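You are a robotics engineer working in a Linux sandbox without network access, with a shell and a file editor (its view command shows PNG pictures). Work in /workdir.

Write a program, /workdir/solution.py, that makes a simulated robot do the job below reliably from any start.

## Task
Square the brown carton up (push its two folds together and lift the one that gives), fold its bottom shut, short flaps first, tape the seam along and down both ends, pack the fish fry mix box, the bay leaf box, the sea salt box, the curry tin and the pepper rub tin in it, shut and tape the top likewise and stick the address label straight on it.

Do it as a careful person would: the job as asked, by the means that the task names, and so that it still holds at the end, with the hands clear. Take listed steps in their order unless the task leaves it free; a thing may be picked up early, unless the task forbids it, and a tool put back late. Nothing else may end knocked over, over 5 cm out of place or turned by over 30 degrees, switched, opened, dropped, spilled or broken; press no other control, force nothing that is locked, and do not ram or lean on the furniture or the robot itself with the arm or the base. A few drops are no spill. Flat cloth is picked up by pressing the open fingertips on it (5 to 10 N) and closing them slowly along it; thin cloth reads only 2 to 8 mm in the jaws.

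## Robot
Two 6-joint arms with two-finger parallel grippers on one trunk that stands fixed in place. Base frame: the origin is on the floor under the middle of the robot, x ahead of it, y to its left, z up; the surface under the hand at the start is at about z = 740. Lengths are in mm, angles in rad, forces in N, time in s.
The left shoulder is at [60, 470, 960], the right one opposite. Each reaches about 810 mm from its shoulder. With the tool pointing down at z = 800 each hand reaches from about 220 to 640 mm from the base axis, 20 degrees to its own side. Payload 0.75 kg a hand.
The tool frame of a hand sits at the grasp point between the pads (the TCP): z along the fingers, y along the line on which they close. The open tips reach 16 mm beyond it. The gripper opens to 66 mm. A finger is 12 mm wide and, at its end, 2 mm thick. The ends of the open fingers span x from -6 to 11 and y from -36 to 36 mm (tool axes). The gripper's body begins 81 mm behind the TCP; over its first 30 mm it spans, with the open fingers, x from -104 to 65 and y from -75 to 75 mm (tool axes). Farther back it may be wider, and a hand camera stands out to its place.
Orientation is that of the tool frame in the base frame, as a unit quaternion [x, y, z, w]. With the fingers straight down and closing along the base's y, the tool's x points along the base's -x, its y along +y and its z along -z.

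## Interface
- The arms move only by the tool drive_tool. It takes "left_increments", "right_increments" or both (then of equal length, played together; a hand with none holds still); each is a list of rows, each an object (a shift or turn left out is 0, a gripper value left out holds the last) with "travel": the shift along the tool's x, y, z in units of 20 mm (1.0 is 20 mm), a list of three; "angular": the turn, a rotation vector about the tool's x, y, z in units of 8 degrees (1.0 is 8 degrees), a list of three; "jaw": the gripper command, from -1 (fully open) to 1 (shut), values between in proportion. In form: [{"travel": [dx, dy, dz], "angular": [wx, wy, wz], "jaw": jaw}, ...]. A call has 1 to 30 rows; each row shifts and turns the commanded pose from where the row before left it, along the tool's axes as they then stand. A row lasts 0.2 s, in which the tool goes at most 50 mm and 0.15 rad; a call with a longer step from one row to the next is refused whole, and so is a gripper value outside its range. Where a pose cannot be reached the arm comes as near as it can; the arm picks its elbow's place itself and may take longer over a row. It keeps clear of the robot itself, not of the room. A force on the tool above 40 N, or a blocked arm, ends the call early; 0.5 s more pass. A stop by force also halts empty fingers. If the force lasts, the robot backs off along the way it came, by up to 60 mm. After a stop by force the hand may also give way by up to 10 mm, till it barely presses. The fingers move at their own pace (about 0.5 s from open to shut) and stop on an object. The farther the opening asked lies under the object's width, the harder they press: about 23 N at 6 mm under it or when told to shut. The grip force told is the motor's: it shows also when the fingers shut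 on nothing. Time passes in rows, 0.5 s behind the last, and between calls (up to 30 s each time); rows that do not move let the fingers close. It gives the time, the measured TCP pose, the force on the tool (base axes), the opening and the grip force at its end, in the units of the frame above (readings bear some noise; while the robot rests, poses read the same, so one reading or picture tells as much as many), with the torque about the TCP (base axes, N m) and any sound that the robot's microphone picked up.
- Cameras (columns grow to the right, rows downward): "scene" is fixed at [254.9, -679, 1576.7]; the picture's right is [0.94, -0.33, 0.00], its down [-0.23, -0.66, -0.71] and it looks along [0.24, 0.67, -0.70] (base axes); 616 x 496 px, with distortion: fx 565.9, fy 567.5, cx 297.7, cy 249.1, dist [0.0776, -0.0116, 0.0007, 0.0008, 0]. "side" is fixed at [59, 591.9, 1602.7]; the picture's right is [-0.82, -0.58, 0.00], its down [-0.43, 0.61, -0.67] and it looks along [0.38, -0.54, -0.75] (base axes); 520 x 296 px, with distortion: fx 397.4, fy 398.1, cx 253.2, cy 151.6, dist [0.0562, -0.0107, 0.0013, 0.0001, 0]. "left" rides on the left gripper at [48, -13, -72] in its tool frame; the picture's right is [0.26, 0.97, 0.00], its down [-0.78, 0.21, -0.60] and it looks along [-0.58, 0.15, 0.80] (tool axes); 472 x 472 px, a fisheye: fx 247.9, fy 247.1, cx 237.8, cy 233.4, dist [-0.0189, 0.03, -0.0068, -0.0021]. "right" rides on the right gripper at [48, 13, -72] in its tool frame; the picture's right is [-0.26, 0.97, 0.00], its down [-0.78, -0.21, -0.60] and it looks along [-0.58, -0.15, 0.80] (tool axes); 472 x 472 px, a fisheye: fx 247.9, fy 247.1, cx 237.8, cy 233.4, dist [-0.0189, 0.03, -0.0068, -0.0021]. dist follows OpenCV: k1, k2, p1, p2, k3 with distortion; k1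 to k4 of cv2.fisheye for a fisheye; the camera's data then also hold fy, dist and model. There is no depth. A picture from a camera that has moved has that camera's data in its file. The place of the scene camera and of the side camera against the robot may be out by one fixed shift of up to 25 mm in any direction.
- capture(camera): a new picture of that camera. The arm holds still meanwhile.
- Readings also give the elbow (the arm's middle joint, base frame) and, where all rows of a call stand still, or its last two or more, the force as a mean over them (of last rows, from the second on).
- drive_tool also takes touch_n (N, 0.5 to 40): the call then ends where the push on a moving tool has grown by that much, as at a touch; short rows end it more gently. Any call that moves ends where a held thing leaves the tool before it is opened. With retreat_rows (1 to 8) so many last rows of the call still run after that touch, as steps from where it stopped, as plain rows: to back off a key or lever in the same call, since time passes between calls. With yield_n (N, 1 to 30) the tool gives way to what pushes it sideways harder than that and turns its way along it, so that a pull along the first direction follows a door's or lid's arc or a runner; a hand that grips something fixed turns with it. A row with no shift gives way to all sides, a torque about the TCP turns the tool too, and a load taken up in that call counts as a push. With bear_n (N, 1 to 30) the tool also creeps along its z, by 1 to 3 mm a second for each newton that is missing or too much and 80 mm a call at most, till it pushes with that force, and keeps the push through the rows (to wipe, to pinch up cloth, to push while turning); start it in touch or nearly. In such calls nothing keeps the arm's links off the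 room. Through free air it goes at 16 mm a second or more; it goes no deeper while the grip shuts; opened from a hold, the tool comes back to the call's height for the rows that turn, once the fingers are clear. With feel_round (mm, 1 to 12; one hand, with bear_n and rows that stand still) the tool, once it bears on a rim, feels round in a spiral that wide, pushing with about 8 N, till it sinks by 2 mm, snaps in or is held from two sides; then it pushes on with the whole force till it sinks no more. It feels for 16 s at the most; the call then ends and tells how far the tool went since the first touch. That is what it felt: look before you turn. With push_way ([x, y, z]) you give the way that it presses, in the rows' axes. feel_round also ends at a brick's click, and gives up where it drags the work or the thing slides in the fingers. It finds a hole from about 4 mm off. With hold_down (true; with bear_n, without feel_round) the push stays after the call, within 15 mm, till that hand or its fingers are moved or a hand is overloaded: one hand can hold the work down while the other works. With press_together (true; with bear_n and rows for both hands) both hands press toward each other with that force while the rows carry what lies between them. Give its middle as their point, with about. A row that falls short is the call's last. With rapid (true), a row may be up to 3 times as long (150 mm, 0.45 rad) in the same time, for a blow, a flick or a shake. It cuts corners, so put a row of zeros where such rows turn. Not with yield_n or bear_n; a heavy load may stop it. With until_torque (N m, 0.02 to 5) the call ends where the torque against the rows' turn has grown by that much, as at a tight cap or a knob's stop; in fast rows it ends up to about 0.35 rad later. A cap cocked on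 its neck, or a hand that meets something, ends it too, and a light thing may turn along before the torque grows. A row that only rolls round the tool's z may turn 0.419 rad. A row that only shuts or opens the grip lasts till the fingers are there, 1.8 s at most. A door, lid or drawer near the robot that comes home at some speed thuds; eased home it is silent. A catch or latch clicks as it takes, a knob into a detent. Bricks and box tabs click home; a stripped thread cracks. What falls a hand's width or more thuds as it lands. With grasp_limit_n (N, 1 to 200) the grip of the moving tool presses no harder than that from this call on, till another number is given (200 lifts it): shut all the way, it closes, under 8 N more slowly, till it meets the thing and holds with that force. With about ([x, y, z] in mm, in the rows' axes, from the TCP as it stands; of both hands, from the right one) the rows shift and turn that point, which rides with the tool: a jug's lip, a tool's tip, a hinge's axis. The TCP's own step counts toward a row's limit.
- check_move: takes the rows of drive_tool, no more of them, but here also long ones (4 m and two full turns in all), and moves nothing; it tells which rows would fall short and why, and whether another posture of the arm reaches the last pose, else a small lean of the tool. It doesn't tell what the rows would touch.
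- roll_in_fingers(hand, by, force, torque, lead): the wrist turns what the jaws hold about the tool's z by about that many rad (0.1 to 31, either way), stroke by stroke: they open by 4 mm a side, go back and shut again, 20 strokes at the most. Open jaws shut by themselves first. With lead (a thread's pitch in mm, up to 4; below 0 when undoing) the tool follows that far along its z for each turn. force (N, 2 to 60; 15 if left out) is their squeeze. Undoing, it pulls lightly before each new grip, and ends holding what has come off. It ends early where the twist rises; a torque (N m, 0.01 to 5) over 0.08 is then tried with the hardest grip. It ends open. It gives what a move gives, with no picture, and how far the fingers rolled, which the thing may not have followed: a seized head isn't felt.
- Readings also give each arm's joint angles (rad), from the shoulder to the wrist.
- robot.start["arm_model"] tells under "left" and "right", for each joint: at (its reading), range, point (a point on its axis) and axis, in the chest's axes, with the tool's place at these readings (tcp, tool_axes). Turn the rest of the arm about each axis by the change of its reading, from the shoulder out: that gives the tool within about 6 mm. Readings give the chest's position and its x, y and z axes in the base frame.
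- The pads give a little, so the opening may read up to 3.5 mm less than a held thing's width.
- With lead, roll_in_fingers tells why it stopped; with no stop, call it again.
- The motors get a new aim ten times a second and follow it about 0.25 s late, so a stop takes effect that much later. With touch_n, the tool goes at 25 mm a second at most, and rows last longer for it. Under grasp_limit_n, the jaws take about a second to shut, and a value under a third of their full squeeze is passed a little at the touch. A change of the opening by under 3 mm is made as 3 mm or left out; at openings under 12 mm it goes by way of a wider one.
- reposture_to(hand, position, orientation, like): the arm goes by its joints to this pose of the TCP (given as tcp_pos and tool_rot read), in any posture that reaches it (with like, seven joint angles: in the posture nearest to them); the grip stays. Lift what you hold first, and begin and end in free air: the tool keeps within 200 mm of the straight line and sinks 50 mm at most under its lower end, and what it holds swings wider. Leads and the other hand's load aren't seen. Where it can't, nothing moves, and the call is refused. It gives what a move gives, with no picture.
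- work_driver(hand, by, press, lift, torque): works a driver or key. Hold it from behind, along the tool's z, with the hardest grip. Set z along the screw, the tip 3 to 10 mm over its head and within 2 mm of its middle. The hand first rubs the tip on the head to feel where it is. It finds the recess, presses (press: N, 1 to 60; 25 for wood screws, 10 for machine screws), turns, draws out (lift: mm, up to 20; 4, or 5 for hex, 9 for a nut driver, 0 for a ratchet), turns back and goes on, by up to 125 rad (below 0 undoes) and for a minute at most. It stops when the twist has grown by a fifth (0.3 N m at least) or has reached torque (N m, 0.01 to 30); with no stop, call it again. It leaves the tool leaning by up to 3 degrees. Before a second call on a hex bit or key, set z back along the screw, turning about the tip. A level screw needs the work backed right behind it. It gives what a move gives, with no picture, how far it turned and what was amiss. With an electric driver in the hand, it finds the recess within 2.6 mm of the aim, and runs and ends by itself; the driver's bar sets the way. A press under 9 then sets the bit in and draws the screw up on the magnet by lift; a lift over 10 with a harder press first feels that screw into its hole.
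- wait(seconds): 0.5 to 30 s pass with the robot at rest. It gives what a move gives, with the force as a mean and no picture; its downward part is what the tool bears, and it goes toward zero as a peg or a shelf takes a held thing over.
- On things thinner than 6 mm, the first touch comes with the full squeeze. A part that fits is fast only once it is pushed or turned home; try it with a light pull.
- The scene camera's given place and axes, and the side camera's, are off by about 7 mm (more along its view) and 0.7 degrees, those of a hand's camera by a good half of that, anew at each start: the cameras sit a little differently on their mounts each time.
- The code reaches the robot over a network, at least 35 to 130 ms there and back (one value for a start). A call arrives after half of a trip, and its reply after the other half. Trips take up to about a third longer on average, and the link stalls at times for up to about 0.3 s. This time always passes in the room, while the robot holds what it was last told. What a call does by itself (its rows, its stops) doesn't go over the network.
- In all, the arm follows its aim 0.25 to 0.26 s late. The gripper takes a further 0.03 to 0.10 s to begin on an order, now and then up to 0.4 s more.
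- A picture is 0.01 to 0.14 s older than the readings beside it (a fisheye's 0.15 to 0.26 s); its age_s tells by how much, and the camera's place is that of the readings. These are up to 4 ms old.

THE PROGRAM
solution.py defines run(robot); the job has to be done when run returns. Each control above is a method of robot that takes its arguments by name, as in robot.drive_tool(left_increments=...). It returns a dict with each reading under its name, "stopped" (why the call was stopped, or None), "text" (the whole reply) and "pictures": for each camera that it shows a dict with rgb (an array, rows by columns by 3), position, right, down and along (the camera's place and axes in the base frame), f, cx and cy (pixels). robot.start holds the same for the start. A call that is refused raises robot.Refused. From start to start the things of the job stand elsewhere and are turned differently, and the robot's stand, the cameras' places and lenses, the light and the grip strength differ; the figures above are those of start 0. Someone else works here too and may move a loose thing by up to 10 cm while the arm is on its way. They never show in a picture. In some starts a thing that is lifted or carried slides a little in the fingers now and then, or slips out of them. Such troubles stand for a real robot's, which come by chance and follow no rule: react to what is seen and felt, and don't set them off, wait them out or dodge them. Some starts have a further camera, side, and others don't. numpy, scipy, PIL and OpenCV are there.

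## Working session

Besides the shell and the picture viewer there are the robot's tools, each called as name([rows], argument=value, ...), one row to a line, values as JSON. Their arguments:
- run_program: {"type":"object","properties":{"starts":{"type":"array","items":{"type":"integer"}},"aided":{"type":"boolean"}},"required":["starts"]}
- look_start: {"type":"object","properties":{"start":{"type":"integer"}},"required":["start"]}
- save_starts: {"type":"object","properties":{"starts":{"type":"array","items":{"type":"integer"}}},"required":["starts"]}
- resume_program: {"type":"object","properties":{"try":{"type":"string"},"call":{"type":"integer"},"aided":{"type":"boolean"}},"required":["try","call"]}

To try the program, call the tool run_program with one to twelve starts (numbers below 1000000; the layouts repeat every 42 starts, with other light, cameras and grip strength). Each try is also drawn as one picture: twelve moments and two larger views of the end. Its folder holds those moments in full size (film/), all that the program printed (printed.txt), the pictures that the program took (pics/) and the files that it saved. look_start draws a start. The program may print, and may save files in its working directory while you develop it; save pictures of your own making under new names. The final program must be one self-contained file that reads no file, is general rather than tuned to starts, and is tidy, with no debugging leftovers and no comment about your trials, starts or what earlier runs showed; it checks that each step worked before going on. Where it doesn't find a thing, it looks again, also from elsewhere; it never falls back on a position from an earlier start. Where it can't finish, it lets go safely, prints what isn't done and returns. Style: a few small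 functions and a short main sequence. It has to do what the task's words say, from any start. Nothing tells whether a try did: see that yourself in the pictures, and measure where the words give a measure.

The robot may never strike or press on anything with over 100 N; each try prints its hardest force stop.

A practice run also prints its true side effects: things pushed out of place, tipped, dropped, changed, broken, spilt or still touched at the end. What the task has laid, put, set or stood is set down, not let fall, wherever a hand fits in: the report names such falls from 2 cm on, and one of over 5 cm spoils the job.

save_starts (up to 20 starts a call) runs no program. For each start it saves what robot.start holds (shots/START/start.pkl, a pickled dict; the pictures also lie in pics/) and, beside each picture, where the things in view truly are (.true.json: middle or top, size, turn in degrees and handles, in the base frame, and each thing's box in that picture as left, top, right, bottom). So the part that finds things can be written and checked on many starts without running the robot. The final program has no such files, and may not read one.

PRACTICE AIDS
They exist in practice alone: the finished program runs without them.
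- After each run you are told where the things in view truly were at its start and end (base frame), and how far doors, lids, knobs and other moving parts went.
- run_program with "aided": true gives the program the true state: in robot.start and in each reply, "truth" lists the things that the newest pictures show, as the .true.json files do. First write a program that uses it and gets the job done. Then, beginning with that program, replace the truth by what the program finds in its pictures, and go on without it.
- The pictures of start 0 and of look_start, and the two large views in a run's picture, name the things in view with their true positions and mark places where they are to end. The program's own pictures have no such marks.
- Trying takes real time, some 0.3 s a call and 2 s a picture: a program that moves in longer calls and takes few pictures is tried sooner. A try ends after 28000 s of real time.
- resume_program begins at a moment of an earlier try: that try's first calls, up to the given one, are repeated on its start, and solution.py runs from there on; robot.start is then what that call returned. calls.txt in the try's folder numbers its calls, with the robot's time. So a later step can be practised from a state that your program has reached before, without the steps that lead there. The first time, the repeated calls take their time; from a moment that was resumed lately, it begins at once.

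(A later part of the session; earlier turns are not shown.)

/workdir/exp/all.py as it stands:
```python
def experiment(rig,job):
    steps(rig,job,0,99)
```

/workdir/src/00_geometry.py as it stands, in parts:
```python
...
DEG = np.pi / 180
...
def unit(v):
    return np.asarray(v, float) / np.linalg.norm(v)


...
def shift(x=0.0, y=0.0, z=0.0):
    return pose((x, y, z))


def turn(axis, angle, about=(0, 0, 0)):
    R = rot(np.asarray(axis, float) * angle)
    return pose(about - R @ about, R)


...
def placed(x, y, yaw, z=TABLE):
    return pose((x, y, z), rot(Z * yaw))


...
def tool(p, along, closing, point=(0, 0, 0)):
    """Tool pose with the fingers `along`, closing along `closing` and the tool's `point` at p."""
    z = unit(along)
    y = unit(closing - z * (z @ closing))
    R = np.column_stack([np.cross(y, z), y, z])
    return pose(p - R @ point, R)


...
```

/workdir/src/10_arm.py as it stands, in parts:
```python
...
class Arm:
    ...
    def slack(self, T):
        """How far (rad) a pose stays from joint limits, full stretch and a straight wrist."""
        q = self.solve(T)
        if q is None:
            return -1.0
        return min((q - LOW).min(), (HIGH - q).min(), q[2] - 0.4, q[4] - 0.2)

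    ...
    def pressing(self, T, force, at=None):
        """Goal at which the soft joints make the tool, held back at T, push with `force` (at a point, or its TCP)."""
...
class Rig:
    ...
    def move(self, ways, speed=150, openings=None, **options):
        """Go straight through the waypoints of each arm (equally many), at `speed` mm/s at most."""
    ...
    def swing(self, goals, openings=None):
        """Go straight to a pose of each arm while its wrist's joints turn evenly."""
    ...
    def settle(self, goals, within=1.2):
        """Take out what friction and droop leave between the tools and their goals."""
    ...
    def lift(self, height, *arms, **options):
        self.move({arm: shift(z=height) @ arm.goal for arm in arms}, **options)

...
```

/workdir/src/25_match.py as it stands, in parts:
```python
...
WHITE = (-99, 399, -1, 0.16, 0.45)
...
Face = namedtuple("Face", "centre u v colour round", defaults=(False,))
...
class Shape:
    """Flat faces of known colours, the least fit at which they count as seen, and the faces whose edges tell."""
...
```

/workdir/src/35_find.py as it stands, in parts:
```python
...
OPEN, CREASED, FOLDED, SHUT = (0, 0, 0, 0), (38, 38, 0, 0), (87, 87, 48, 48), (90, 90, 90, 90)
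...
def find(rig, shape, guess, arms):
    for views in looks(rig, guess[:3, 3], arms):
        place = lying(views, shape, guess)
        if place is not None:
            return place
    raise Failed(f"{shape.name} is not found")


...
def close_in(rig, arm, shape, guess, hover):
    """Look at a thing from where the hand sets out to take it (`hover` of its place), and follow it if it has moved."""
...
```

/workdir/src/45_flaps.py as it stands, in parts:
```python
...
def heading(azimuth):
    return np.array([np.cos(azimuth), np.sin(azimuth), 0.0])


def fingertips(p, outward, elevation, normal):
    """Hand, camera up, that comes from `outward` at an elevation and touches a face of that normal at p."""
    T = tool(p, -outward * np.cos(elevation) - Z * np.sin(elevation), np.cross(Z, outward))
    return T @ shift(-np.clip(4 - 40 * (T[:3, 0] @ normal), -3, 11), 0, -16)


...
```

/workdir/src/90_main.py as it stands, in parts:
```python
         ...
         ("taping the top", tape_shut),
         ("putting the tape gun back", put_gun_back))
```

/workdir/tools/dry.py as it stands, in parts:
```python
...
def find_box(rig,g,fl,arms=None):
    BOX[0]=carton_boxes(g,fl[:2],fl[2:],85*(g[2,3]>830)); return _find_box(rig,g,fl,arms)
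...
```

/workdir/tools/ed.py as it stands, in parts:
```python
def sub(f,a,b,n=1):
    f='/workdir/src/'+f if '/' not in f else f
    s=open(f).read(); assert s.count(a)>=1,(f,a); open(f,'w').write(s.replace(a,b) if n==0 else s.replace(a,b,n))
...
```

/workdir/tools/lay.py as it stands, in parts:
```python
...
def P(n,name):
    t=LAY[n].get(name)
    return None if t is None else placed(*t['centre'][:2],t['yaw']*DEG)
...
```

```bash
cd /workdir; cat src/dev.py tools/build.py tools/sum.py tools/dry.py tools/ed.py tools/calls.py tools/crop.py
```

```text
# ---- DEV HARNESS
import pickle, base64, time, traceback
np.set_printoptions(precision=1, suppress=True, linewidth=200)
class Tap:
    def __init__(s, robot, n0=0, offset=np.zeros(3)):
        s.offset=offset; s.r=robot; s.n=n0; s.start=robot.start; s.Refused=robot.Refused; s.truth={}; s.t=robot.start.get('time_s'); s.keep(robot.start); s.log=[]
    def keep(s, rep):
        s.now={t['name']:{k:(np.round(np.add(v,s.offset),1).tolist() if k in('centre','pivot','handles','top') and len(v) else v) for k,v in t.items()} for t in rep.get('truth',[])}
        s.truth.update(s.now); s.t=rep.get('time_s',s.t)
    def __getattr__(s, name):
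        def f(**kw):
            rep=getattr(s.r,name)(**kw); s.n+=1; s.keep(rep)
            s.log.append((s.n,name,{k:v for k,v in rep.items() if k not in('pictures','text')}))
            if rep.get('stopped') and 'as was asked' not in rep['stopped']: print('  [%d] STOPPED'%s.n, rep['stopped'][:75])
            extra=[l for l in rep.get('text','').split('\n') if l and not l.startswith(('time_s','left_','right_','chest','taken','left joints','right joints','stopped','stops so far')+(() if globals().get('HEAR') else ('heard: rip',)))]
            if extra: print('  [%d]'%s.n, ' | '.join(extra)[:260])
            return rep
        return f
def save(rig, job, tag=''):
    st=dict(arms={a.name:{k:v for k,v in a.__dict__.items()} for a in rig.arms}, rig={k:v for k,v in rig.__dict__.items() if k not in('robot','reply','left','right','arms')}, job=dict(job.__dict__), truth=rig.robot.truth, offset=rig.robot.offset)
    pickle.dump(st,open('state_%d.pkl'%rig.robot.n,'wb')); print('== CHECKPOINT',tag,'call',rig.robot.n,'t',rig.robot.t)
class Bag: pass
_play=Rig.play; SLACK={}
def _p(s,aims,*a,**k):
    import sys
    f=sys._getframe(1)
    while f.f_code.co_name in('move','swing','settle','grip','lift','go'): f=f.f_back
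    for arm,way in aims.items():
        key=f.f_code.co_name+arm.name[0].upper(); v=(round(float(min(arm.slack(T) for T in way)),2),s.robot.n); SLACK[key]=min(v,SLACK.get(key,v))
    return _play(s,aims,*a,**k)
Rig.play=_p
def boot(robot):
    if STATE is None: return Rig(Tap(robot)), (Job() if 'Job' in globals() else Bag())
    st=pickle.loads(base64.b64decode(STATE)); tap=Tap(robot,CALL0,st['offset']); tap.truth={**st['truth'],**tap.truth}
    rig=object.__new__(Rig); rig.robot=tap; rig.reply=robot.start; rig.sounds=[]
    for n in('left','right'):
        a=object.__new__(Arm); a.shut=False; a.__dict__.update(st['arms'][n]); setattr(rig,n,a)
    rig.arms=(rig.left,rig.right); rig.__dict__.update(st['rig']); job=Job() if 'Job' in globals() else Bag(); job.__dict__.update(st['job'])
    return rig, job
def true_place(rig,name):
    t=rig.robot.truth[name]; return placed(*t['centre'][:2],t['yaw']*DEG)
def tell(rig,tag=''):
    T=rig.robot.now; c=T.get('brown carton',{})
    ab=lambda n:''.join(w[0] for w in n.split()[2:]).upper()
    print('[%d] %s'%(rig.robot.n,tag),'C',c.get('centre'),c.get('yaw'),c.get('tilt'),' '.join('%s=%d'%(ab(n),t['now']) for n,t in sorted(T.items()) if 'now' in t and n.startswith('brown') and abs(t['now'])>=1),
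          '| L',rig.left.pose[:3,3].round().astype(int),rig.left.force.round().astype(int),round(rig.left.opening),'R',rig.right.pose[:3,3].round().astype(int),rig.right.force.round().astype(int),round(rig.right.opening))
def snap(rig,*cams):
    return [rig.look(c) for c in (cams or ('scene',))]
def run(robot):
    import contextlib
    with open('out.txt','w') as f, contextlib.redirect_stdout(f):
        rig,job=boot(robot); RIG.append(rig)
        try: experiment(rig,job)
        except Exception: flaps(rig,'FAILED'); print('\n'.join(l for l in traceback.format_exc().split('\n')[3:] if not l.startswith('    ')).replace('File "','').replace('solution.py",','')[-600:])
        save(rig,job,'end'); print('min slack',{k:v for k,v in SLACK.items() if v[0]<0.15})
    pickle.dump(rig.robot.log,open('log.pkl','wb')); pickle.dump(SHOTS,open('shots.pkl','wb'))
def flaps(rig,t=''):
    T=rig.robot.now; c=T.get('brown carton',{})
    ab=lambda n:''.join(w[0] for w in n.split()[2:]).upper()
    print(rig.robot.n,t,'C',c.get('centre'),c.get('yaw'),c.get('tilt'),' '.join('%s=%.0f'%(ab(n),v['now']) for n,v in sorted(T.items()) if 'now' in v and n.startswith('brown') and abs(v['now'])>=1 and ab(n) not in('BW','RW')))
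def track(rig,box,fn,goals,t='',**kw):
    w=path(goals); print('    slack',[round(float(min(a.slack(T) for T in w[a])),2) for a in w],end=' ')
    rig.move(w,**kw); flaps(rig,t)
def true_box(rig,guess):
    T=rig.robot.now; up='bottom' if guess[2,3]>830 else 'top'; P={}; A=[]; c=[]
    for w in('front','back','left','right'):
        t=T.get('brown carton %s %s flap'%(w,up))
        if t:
            p=np.array(t['pivot'],float); P[w]=p; long=w in('front','back'); a=unit(np.array(t['axis'])*(1,1,0)); n=np.cross(Z,a); n*=np.sign(n@(p-guess[:3,3]))
            c.append(p-n*(87 if long else 122))
            a=a if long else n
            A+=[a*np.sign(a@guess[:3,0])]*(100 if long else 1)
    if not A: print('   no flap in truth',list(T)); return guess
    m=np.mean(c,0)
    for u,v in(('left','right'),('front','back')):
        if u in P and v in P: m=(P[u]+P[v])/2
    a=np.mean(A,0); return placed(m[0],m[1],np.arctan2(a[1],a[0]),guess[2,3])
def true_hold(rig,H):
    """tool pose in the gun frame, from truth"""
    g=rig.robot.now.get('red tape gun'); R=rig.right
    if not g: print('   no gun in truth'); return H
    Ge=R.pose@inv(H); c=apply(inv(Ge),g['centre']); h=apply(inv(Ge),g['handles'][0])
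    a,b=unit([94.2,16.6,0]),unit(c-h); Q=rot(unit(np.cross(a,b)+1e-9)*np.arccos(np.clip(a@b,-1,1)))
    return inv(pose(c-Q@(29*Z),Q))@H
SHOTS=[]
def keep(rig,tag,views,**more):
    SHOTS.append(dict(tag=tag,n=rig.robot.n,views=[{k:x for k,x in v.__dict__.items() if k not in('smooth','tones','colours')} for v in views],truth=dict(rig.robot.now),**more))
def fmt(T): return '(%.0f %.0f %.0f)'%(T[0,3],T[1,3],yaw_of(T)/DEG)
_cal=calibrate
def calibrate(rig,flat):
    F=_cal(rig,flat); t=rig.robot.truth.get('brown carton')
    if t: rig.robot.offset=np.r_[apply(F,(-85,0,0))[:2]-t['centre'][:2],0]; print('offset',rig.robot.offset,'yaw',round(yaw_of(F)/DEG-t['yaw'],1),'first guess off',(flat-F)[:2,3])
    return F
def true_item(rig,i):
    t=rig.robot.truth[i.name]; return placed(*t['centre'][:2],t['yaw']*DEG,t['centre'][2]-i.size[2]/2)
def packed(rig,box):
    print('   packed',[(i.name[:4],apply(inv(box),t['centre']).round().astype(int).tolist(),round(wrap(t['yaw']*DEG-yaw_of(box),np.pi)/DEG),t['tilt']) for i in ITEMS for t in[rig.robot.now.get(i.name)] if t and abs(apply(inv(box),t['centre'])[:2]).max()<125])
RIG=[]; QUAL=[]
_match=match
def match(*a,**k):
    r=_match(*a,**k); QUAL.append(round(float(r[1]),2)); return r
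_lying=lying
def lying(views,shape,guess):
    rig=RIG[0]; QUAL.clear(); T=_lying(views,shape,guess); name=shape.name[4:]; t=rig.robot.now.get({'tape gun':'red tape gun'}.get(name,name)); B=None
    if name=='box' and rig.robot.now: B=true_box(rig,guess)
    elif t: B=placed(*t['centre'][:2],t['yaw']*DEG)
    keep(rig,name,views,guess=guess,found=T,true=B)
    text='%s %s->%s q%s'%(name,fmt(guess),T is not None and fmt(T),QUAL)+(' err %s'%np.r_[(T-B)[:2,3],wrap(yaw_of(T)-yaw_of(B),np.pi)/DEG*(name[-3:]!='tin')].round().astype(int) if T is not None and B is not None else '')
    if name=='box':
        flaps(rig,text)
        if T is not None and guess[2,3]<830 and abs(yaw_of(T)/DEG-106)<12: packed(rig,T)
    else: print(rig.robot.n,text)
    return T
_held=held
def held(rig,arm,shape,hold,spread):
    _look=Rig.look; got=[]
    def look(s,c): got.append(_look(s,c)); return got[-1]
    Rig.look=look; QUAL.clear(); H=_held(rig,arm,shape,hold,spread); Rig.look=_look; keep(rig,'held '+shape.name[4:],got,guess=hold,found=H,tool=arm.pose)
    d=hold@inv(H); p=ROLLER if shape is GUN else 20*Z
    if shape is not GUN or np.abs(apply(d,p)-p).max()>6: print(rig.robot.n,'held',shape.name[4:],'moved',(apply(d,p)-p).round().astype(int),(rotvec(d)/DEG).round().astype(int),QUAL)
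    return H
_views_from=views_from; LAST=[]
def views_from(rig,goals):
    v=_views_from(rig,goals); LAST.append(v); return v
def steps(rig,job,first,last):
    for k,(name,step) in list(enumerate(STEPS))[first:last+1]:
        step(rig,job); save(rig,job,'%d %s'%(k,name))
def trace_taping():
    _go=Taping.go
    def go(s,*p,**k):
        n=s.stuck; _go(s,*p,**k); rig=s.rig; Ht=true_hold(rig,s.hold); G=inv(s.box)@s.arm.pose@inv(Ht); q=p[-1]; c=rig.robot.now.get('brown carton',{})
        print(rig.robot.n,np.round(q[:3]).astype(int),'F%d'%(np.abs(q[3]).max() if len(q)>3 else 0),'true',apply(G,ROLLER).round().astype(int),'rot',(rotvec(s.hold@inv(Ht))/DEG).round().astype(int)[1:],'sl %.1f'%s.arm.slack(s.goal(*q)),'RIP %d'%s.stuck if s.stuck>n else '')
    Taping.go=go
#!/usr/bin/env python3
# build.py [exp/file.py [run_dir call]]  -> solution.py  (no args: final program)
import sys,glob,base64
src=''.join(open(f).read() for f in sorted(glob.glob('/workdir/src/[0-9]*.py')))
if len(sys.argv)>1:
    st='None';c=0
    if len(sys.argv)>2:
        c=int(sys.argv[3]); st=repr(base64.b64encode(open(f'/workdir/runs/{sys.argv[2]}/state_{c}.pkl','rb').read()).decode())
    src+=open('/workdir/src/dev.py').read()+f'\nSTATE={st}\nCALL0={c}\n'+open(sys.argv[1]).read()
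compile(src,'s','exec'); open('/workdir/solution.py','w').write(src)
#!/usr/bin/env python3
# summary of the newest run (or run number): steps done, odd lines, last lines before a failure
import sys,glob,re,os
a=[x for x in sys.argv[1:] if not x.startswith('-')]; N=int(([x[1:] for x in sys.argv[1:] if x.startswith('-')] or [6])[0])
n=a[0] if a else sorted(os.listdir('/workdir/runs'))[-1][:3]
for d in sorted(glob.glob('/workdir/runs/%s*'%n)):
    t=''.join(open(f).read() for f in(d+'/out.txt',d+'/printed.txt') if os.path.exists(f)); L=[re.sub(' +',' ',l.replace('np.float64','').replace('.0,',',').replace('.0]',']'))[:230] for l in t.split('\n') if l.strip()]
    print('##',d[14:],' '.join('%s@%s'%m for m in re.findall(r'CHECKPOINT (\d+|end).* call (\d+)',t)))
    k=[i for i,l in enumerate(L) if 'FAILED' in l[:14]]; k=k[0] if k else len(L)
    for i,l in enumerate(L):
        if 'CHECKPOINT' in l or l=='min slack {}': continue
        if (k<len(L) and i>=k-N) or l.startswith((' [','min slack')) and 'heard: snap' not in l or 'None' in l or 'False' in l or 'again' in l or l.startswith('!'): print('  ',l)
import os; os.environ['OMP_NUM_THREADS']=os.environ['OPENBLAS_NUM_THREADS']='1'
# dry run over all layouts: slack per function
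import sys,io,contextlib
exec(open('/workdir/tools/lay.py').read().split("if __name__")[0]); exec(open('/workdir/tools/clear.py').read())
class Dry:
    Refused=RuntimeError
    def __init__(s,n): s.start=Fake(n).start; s.n=0; s.t=0
class Bag: pass
SL={}; HIT={}; WHY={}; HP=hand_pts(66)[::5]; cur=[0]; KO={}
def play(s,aims,openings=None,**o):
    f=sys._getframe(1)
    while f.f_code.co_name in('move','swing','settle','grip','lift','go','<lambda>','views_from','looks','find','find_box','close_in'): f=f.f_back
    for arm,way in aims.items():
        key=f.f_code.co_name+':%d'%f.f_lineno+arm.name[0].upper(); qs=[arm.solve(T) for T in [arm.aim]+way]
        v=min(arm.slack(T) for T in way)
        if all(q is not None for q in qs) and np.abs(np.diff(qs,axis=0)).max()>.6: v=min(v,-0.5)
        if v<0.15:
            q=arm.solve(min(way,key=arm.slack)); WHY[key,cur[0]]='far' if q is None else ['-1','-2','-3','-4','-5','-6','+1','+2','+3','+4','+5','+6','elb','wr'][np.argmin(np.r_[q-LOW,HIGH-q,q[2]-.4,q[4]-.2])]
        SL.setdefault(key,{}); SL[key][cur[0]]=min(v,SL[key].get(cur[0],9))
        c=min(min(np.maximum(p[:,0]-172,p[:,2]-836).min(),p[p.shape[0]//2:,2].min()-740) for p in [apply(T,HP) for T in way[::2]])
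        KO.setdefault(key,{}); KO[key][cur[0]]=min(c,KO[key].get(cur[0],999))
        for nm,t in LAY[cur[0]].items():
            if (nm.endswith(('box','tin','board','tray')) and not key.startswith(('pick',)) and not key.startswith('_g:4L')) or nm=='address label' and 'label' not in key:
                h=np.array(t['size'])/2; O=placed(*t['centre'][:2],t['yaw']*DEG,t['centre'][2]); lo,hi=(-h,h) if nm!='address label' else ((-66,-57,-75),(66,105,0))
                for T in way[::2]+way[-1:]:
                    if np.linalg.norm((T-O)[:3,3])<380:
                        c=sd_box(apply(T,HP),O,lo,hi).min()
                        if c<10: HIT.setdefault(key,{}); HIT[key][cur[0],nm[:6]]=min(round(c),HIT[key].get((cur[0],nm[:6]),99))
        if BOX[0] and sys._getframe(1).f_code.co_name=='swing':
            Q=hand_pts(max(arm.opening,22))[::4]
            if key.startswith('set_in') and arm.name=='left': Q=np.vstack([Q,apply(inv(item_grip(f.f_locals['item'],f.f_locals['slot'])),item_shape(f.f_locals['item']).points[::4])])
            if key.startswith(('tape_seam','lay_gun')) and arm.name=='right': Q=np.vstack([Q,apply(inv(WORK_GRIP),np.vstack([GUN.points[::9],ROLLER+(0,0,29),ROLLER-(0,0,29)]))])
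            c=min(sd_box(apply(T,Q),*b).min() for T in way for b in BOX[0].values())
            if c<12: HIT.setdefault(key,{}); HIT[key][cur[0],'BOX']=min(round(c),HIT[key].get((cur[0],'BOX'),99))
        arm.aim=arm.read=way[-1]; arm.q=qs[-1] if qs[-1] is not None else arm.q
        if openings and arm in openings: arm.opening=max(openings[arm],22)
    s.robot.t+=0.2*len(way)+0.7
    s.sounds+=['rip','snap']
    if 'touch_n' in o: arm.aim=arm.read=shift(z=15)@arm.aim
    return 'touch_n' in o
Rig.play=play; Rig.note=lambda s,r:None; Rig.look=lambda s,c:None; Dry.wait=lambda s,**k:None
BOX=[None]
def lying(views,shape,g):
    n=shape.name[4:]
    if n=='tape gun' and not hasattr(lying,'seen'): lying.seen=1; return g@placed(*np.random.uniform(-40,40,2),np.random.uniform(-25,25)*DEG,0)
    if n=='address label': return P(cur[0],n)@shift(z=75)
    return g
_find_box=find_box
def find_box(rig,g,fl,arms=None):
    BOX[0]=carton_boxes(g,fl[:2],fl[2:],85*(g[2,3]>830)); return _find_box(rig,g,fl,arms)
def find_flat(rig,g):
    next(looks(rig,g[:3,3],rig.arms)); return P(cur[0],'brown carton')@shift(85)
def calibrate(rig,f): return f
def held(rig,arm,shape,H,spread): return H
def fold_span(rig): return 403
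_pr=print
def print(*a,**k):
    if not str(a[0]).startswith("   "): _pr(*a,**k)
for _f in glob.glob('/workdir/tools/dry_more.py'): exec(open(_f).read())
N=[int(a) for a in sys.argv[1:]] or [n for n in range(42) if n!=18]
ERR={}
def one(n):
    cur[0]=n; np.random.seed(n); rig=Rig(Dry(n)); job=Bag()
    try:
        for name,step in STEPS: step(rig,job)
    except Failed as e: ERR.setdefault(name,[]).append((n,str(e)[4:]))
    return SL,KO,HIT,WHY,ERR,rig.robot.t
import multiprocessing as mp
with mp.get_context('fork').Pool(maxtasksperchild=1) as pool: R=pool.map(one,N,1)
for r in R:
    for D,d in zip((SL,KO,HIT),r):
        for k,v in d.items(): D.setdefault(k,{}).update(v)
    WHY.update(r[3])
    for k,v in r[4].items(): ERR.setdefault(k,[]).extend(v)
for k,v in ERR.items(): print(k,len(v),v[:3])
print('time',round(R[-1][-1]))
for k,v in SL.items():
    bad={n:'%.2f %s'%(x,WHY[k,n]) for n,x in sorted(v.items(),key=lambda t:t[1]) if x<0.15}; ko={n:round(float(x)) for n,x in sorted(KO[k].items(),key=lambda t:t[1]) if x<12}
    if bad or ko: print(k,len(bad),dict(list(bad.items())[:4]),'keep-out',len(ko),dict(list(ko.items())[:3]))
for k,v in HIT.items(): print('near',k,dict(sorted(v.items(),key=lambda t:t[1])[:3]))
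def sub(f,a,b,n=1):
    f='/workdir/src/'+f if '/' not in f else f
    s=open(f).read(); assert s.count(a)>=1,(f,a); open(f,'w').write(s.replace(a,b) if n==0 else s.replace(a,b,n))
def cut(f,a,b,new=''):
    """replace from the start of a up to (not including) b; b None = to the end"""
    f='/workdir/src/'+f if '/' not in f else f
    s=open(f).read(); i=s.index(a); j=len(s) if b is None else s.index(b,i+1); open(f,'w').write(s[:i]+new+s[j:])
import pickle,sys,numpy as np
np.set_printoptions(precision=0,suppress=True,linewidth=200)
d=sys.argv[1]; a,b=int(sys.argv[2]),int(sys.argv[3])
for n,name,r in pickle.load(open(f'/workdir/runs/{d}/log.pkl','rb')):
    if a<=n<=b and name!='capture':
        T={t['name']:t for t in r.get('truth',[])}; c=T.get('brown carton',{}); ab=lambda n:''.join(w[0] for w in n.split()[2:]).upper()
        f=lambda k:' '.join('%.0f'%v for v in np.atleast_1d(r[k]))
        print(n,'%.0f'%r['time_s'],'L',f('left_tcp_pos'),'F',f('left_contact_force'),'| R',f('right_tcp_pos'),'F',f('right_contact_force'),'|',c.get('centre',''),c.get('yaw',''),c.get('tilt',''),' '.join('%s=%.0f'%(ab(n),v['now']) for n,v in sorted(T.items()) if 'now' in v and n.startswith('brown') and abs(v['now'])>=1 and ab(n) not in('BW','RW')),r.get('heard') or '')
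#!/usr/bin/env python3
# crop.py pattern x0 y0 x1 y1 scale [lastN]: crops of newest run's pictures -> v/a.png
import sys,glob,os
from PIL import Image,ImageDraw
d=os.environ.get('RUN') or sorted(glob.glob('/workdir/runs/*'))[-1]
fs=[f for f in sorted(glob.glob(d+'/pics/*'+sys.argv[1]+'*.png')) if '/000_' not in f][-int(sys.argv[7]) if len(sys.argv)>7 else 0:]
b=tuple(map(int,sys.argv[2:6])); s=float(sys.argv[6]); w,h=int((b[2]-b[0])*s),int((b[3]-b[1])*s); c=max(1,min(len(fs),1500//w))
o=Image.new('RGB',(w*c,h*((len(fs)+c-1)//c)))
for i,f in enumerate(fs):
    im=Image.open(f).convert('RGB').crop(b).resize((w,h),Image.LANCZOS); ImageDraw.Draw(im).text((2,2),os.path.basename(f),fill=(255,255,0)); o.paste(im,(i%c*w,i//c*h))
o.save(os.environ.get('OUT','/workdir/v/a.png'))
```

```bash
cd /workdir; cat > src/70_label.py <<'EOF'


# ---------------------------------------------------------------- the label
# Label frame: origin on the table under its middle, y from the end that overhangs the feeder to the other.

FEEDER, PINCH = 75.0, -45.0
LABEL = Shape([Face(FEEDER * Z, 38 * X, 57 * Y, WHITE)], "the address label", 0.55)
ON_BOX = placed(0, 43, -90 * DEG, 52.5 - FEEDER)


def pinching(label, grip, back=0.0, up=0.0, pitch=42.0):
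    """Tool pose that holds the label's end, drawn back and up from a label's place."""
    return label @ shift(0, PINCH - back, FEEDER + up) @ turn(X, -pitch * DEG) @ grip


def label_grip(arm, label, place):
    """The grip that is easiest on the wrist both at the feeder and on the box."""
    def ease(grip):
        poses = [pinching(label, grip, *step) for step in ((0, 0), (70, 80), (130, 60), (130, 200))]
        return min(arm.slack(T) for T in poses + [pinching(place, grip, *step, 27) for step in ((-22, 85), (0, 10), (60, 60))])

    grips = [tool(np.zeros(3), heading((90 + swivel) * DEG), side * Z, (4, 0, 16))
             for swivel in range(-40, 41, 10) for side in (1, -1)]
    return max(grips, key=lambda grip: min(ease(grip), 0.35) + 0.2 * grip[1, 2])


def peel_label(rig, guess, place):
    """Pinch the label's free end and draw it off the feeder. Returns the grip."""
    arm = rig.right
    label = find(rig, LABEL, guess, [arm])
    grip = label_grip(arm, label, place)
    label = close_in(rig, arm, LABEL, label, lambda at: pinching(at, grip, 70, 80))
    rig.move({arm: pinching(label, grip, 32, 4)}, openings={arm: 36})
    rig.settle({arm: pinching(label, grip, 32)}, 1.5)
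    rig.move({arm: pinching(label, grip)}, 40)
    rig.settle({arm: pinching(label, grip)}, 1)
    rig.grip({arm: 0})
    rig.move({arm: [pinching(label, grip, *step) for step in ((5, 14), (40, 22), (80, 30), (130, 60))]}, 60)
    rig.move({arm: pinching(label, grip, 130, 200)})
    return grip


def lay_label(rig, grip, place):
    """Lay the hanging label far end first, and draw the lower finger out from under its near end."""
    def at(*steps):
        return {rig.right: [pinching(place, grip, *step, 27) for step in steps]}

    rig.swing({rig.right: pinching(place, grip, -22, 130, 27)})
    rig.move(at((-22, 85)))
    rig.settle({rig.right: pinching(place, grip, -22, 85, 27)}, 1.5)
    rig.move(at((-22, 62), (-10, 40), (-2, 20), (-2, 12)), 40)
    rig.move(at((-2, 15), (0, 20)), 12, {rig.right: 20})
    rig.move(at((15, 21), (35, 26), (60, 70)), 40)


def rub_down(rig, box):
    """Press the label on along its middle."""
    def dab(x, up, force):
        return arm.pressing(box @ fingertips(np.array([x, 43, 52.5 + up]), unit(Y - X), 55 * DEG, Z), -force * Z)

    arm = rig.right
    rig.lift(80, arm)
    rig.swing({arm: dab(40, 90, 0)}, {arm: 0})
    for x in 40, 0, -40:
        rig.move({arm: [dab(x, 20, 0), dab(x, 0, 2), dab(x, 0, 8), dab(x, 0, 8), dab(x, 22, 0)]}, 60)
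    rig.lift(100, arm)


def stick_label(rig, job):
    job.box = find_box(rig, job.box, SHUT)
    lay_label(rig, peel_label(rig, job.label, job.box @ ON_BOX), job.box @ ON_BOX)
    rub_down(rig, job.box)
    place = find(rig, LABEL, job.box @ ON_BOX, rig.arms)
EOF
python3 - <<'EOF'
exec(open('/workdir/tools/ed.py').read())
sub('90_main.py','''         ("putting the tape gun back", put_gun_back))''','''         ("sticking the label on", stick_label),
         ("putting the tape gun back", put_gun_back))''')
sub('/workdir/tools/dry.py',"if n=='address label': return P(cur[0],n)@shift(z=75)","if n=='address label' and abs(g[2,3]-740)<1: return P(cur[0],n)")
EOF
cat tools/lay.py | head -30; cat tools/dry_more.py; time python3 tools/dry.py
```

```text
exec(open('/workdir/tools/lib.py').read())
LAY=pickle.load(open('/workdir/layouts2.pkl','rb'))
def P(n,name):
    t=LAY[n].get(name)
    return None if t is None else placed(*t['centre'][:2],t['yaw']*DEG)
if __name__=='__main__':
  for n in range(42):
    f=lambda k:(lambda t:'%4d %4d %4d'%(*t['centre'][:2],t['yaw']) if t else ' '*14)(LAY[n].get(k))
    print('%2d'%n,'C',f('brown carton'),'| G',f('red tape gun'),'| L',f('address label'),'| T',f('seasoning board'))
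  print(sorted({k for n in range(42) for k in LAY[n] if not k.startswith('brown')}))
def sight_item(views,i,near): t=LAY[cur[0]][i.name]; return placed(*t['centre'][:2],t['yaw']*DEG,TRAY)
_grip=Rig.grip
def _g(s,o,**k):
    r=_grip(s,o,**k); f=sys._getframe(1)
    if f.f_code.co_name=='pick': s.left.opening=f.f_locals['item'].size[1]-2; LAY[cur[0]].pop(f.f_locals['item'].name)
    return r
Rig.grip=_g
time 686
find_flat:52R 1 {4: '0.12 elb'} keep-out 0 {}
grasp_gun:40R 0 {} keep-out 1 {12: -4}
_g:4R 0 {} keep-out 1 {12: -4}
slide_gun:51R 0 {} keep-out 1 {12: -2}
feel_table:53L 1 {35: '0.14 +2'} keep-out 0 {}
prefold:50L 41 {0: '0.14 wr', 1: '0.14 wr', 2: '0.14 wr', 3: '0.14 wr'} keep-out 0 {}
fold_flaps:67R 41 {12: '0.13 +6', 3: '0.13 +6', 15: '0.14 +6', 19: '0.14 +6'} keep-out 0 {}
fold_flaps:67L 41 {0: '0.14 wr', 1: '0.14 wr', 2: '0.14 wr', 3: '0.14 wr'} keep-out 0 {}
pick:90L 1 {28: '0.06 +2'} keep-out 0 {}
_g:4L 1 {28: '0.06 +2'} keep-out 0 {}
pick:95L 1 {28: '0.09 +2'} keep-out 0 {}
peel_label:30R 1 {21: '0.14 elb'} keep-out 0 {}
rub_down:62R 2 {25: '0.06 +5', 40: '0.06 +5'} keep-out 0 {}
rub_down:63R 2 {25: '0.11 +5', 40: '0.11 +5'} keep-out 0 {}
near _g:4R {(1, 'addres'): 7, (2, 'addres'): 7, (3, 'addres'): 7}
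near feel_table:53L {(3, 'pepper'): -8, (29, 'fish f'): -5, (29, 'season'): -5}
near crack_open:66L {(29, 'season'): 4, (3, 'pepper'): 6, (40, 'season'): 7}
near carry_box:26R {(38, 'addres'): 8}
real	2m19.007s
user	4m24.391s
sys	0m0.769s
```

```bash
cd /workdir; python3 - <<'EOF'
exec(open('/workdir/tools/ed.py').read())
sub('70_label.py','''    rig.lift(80, arm)
    rig.swing({arm: dab''','''    rig.swing({arm: dab''')
EOF
python3 tools/build.py exp/all.py; nproc
```

```text
2
```

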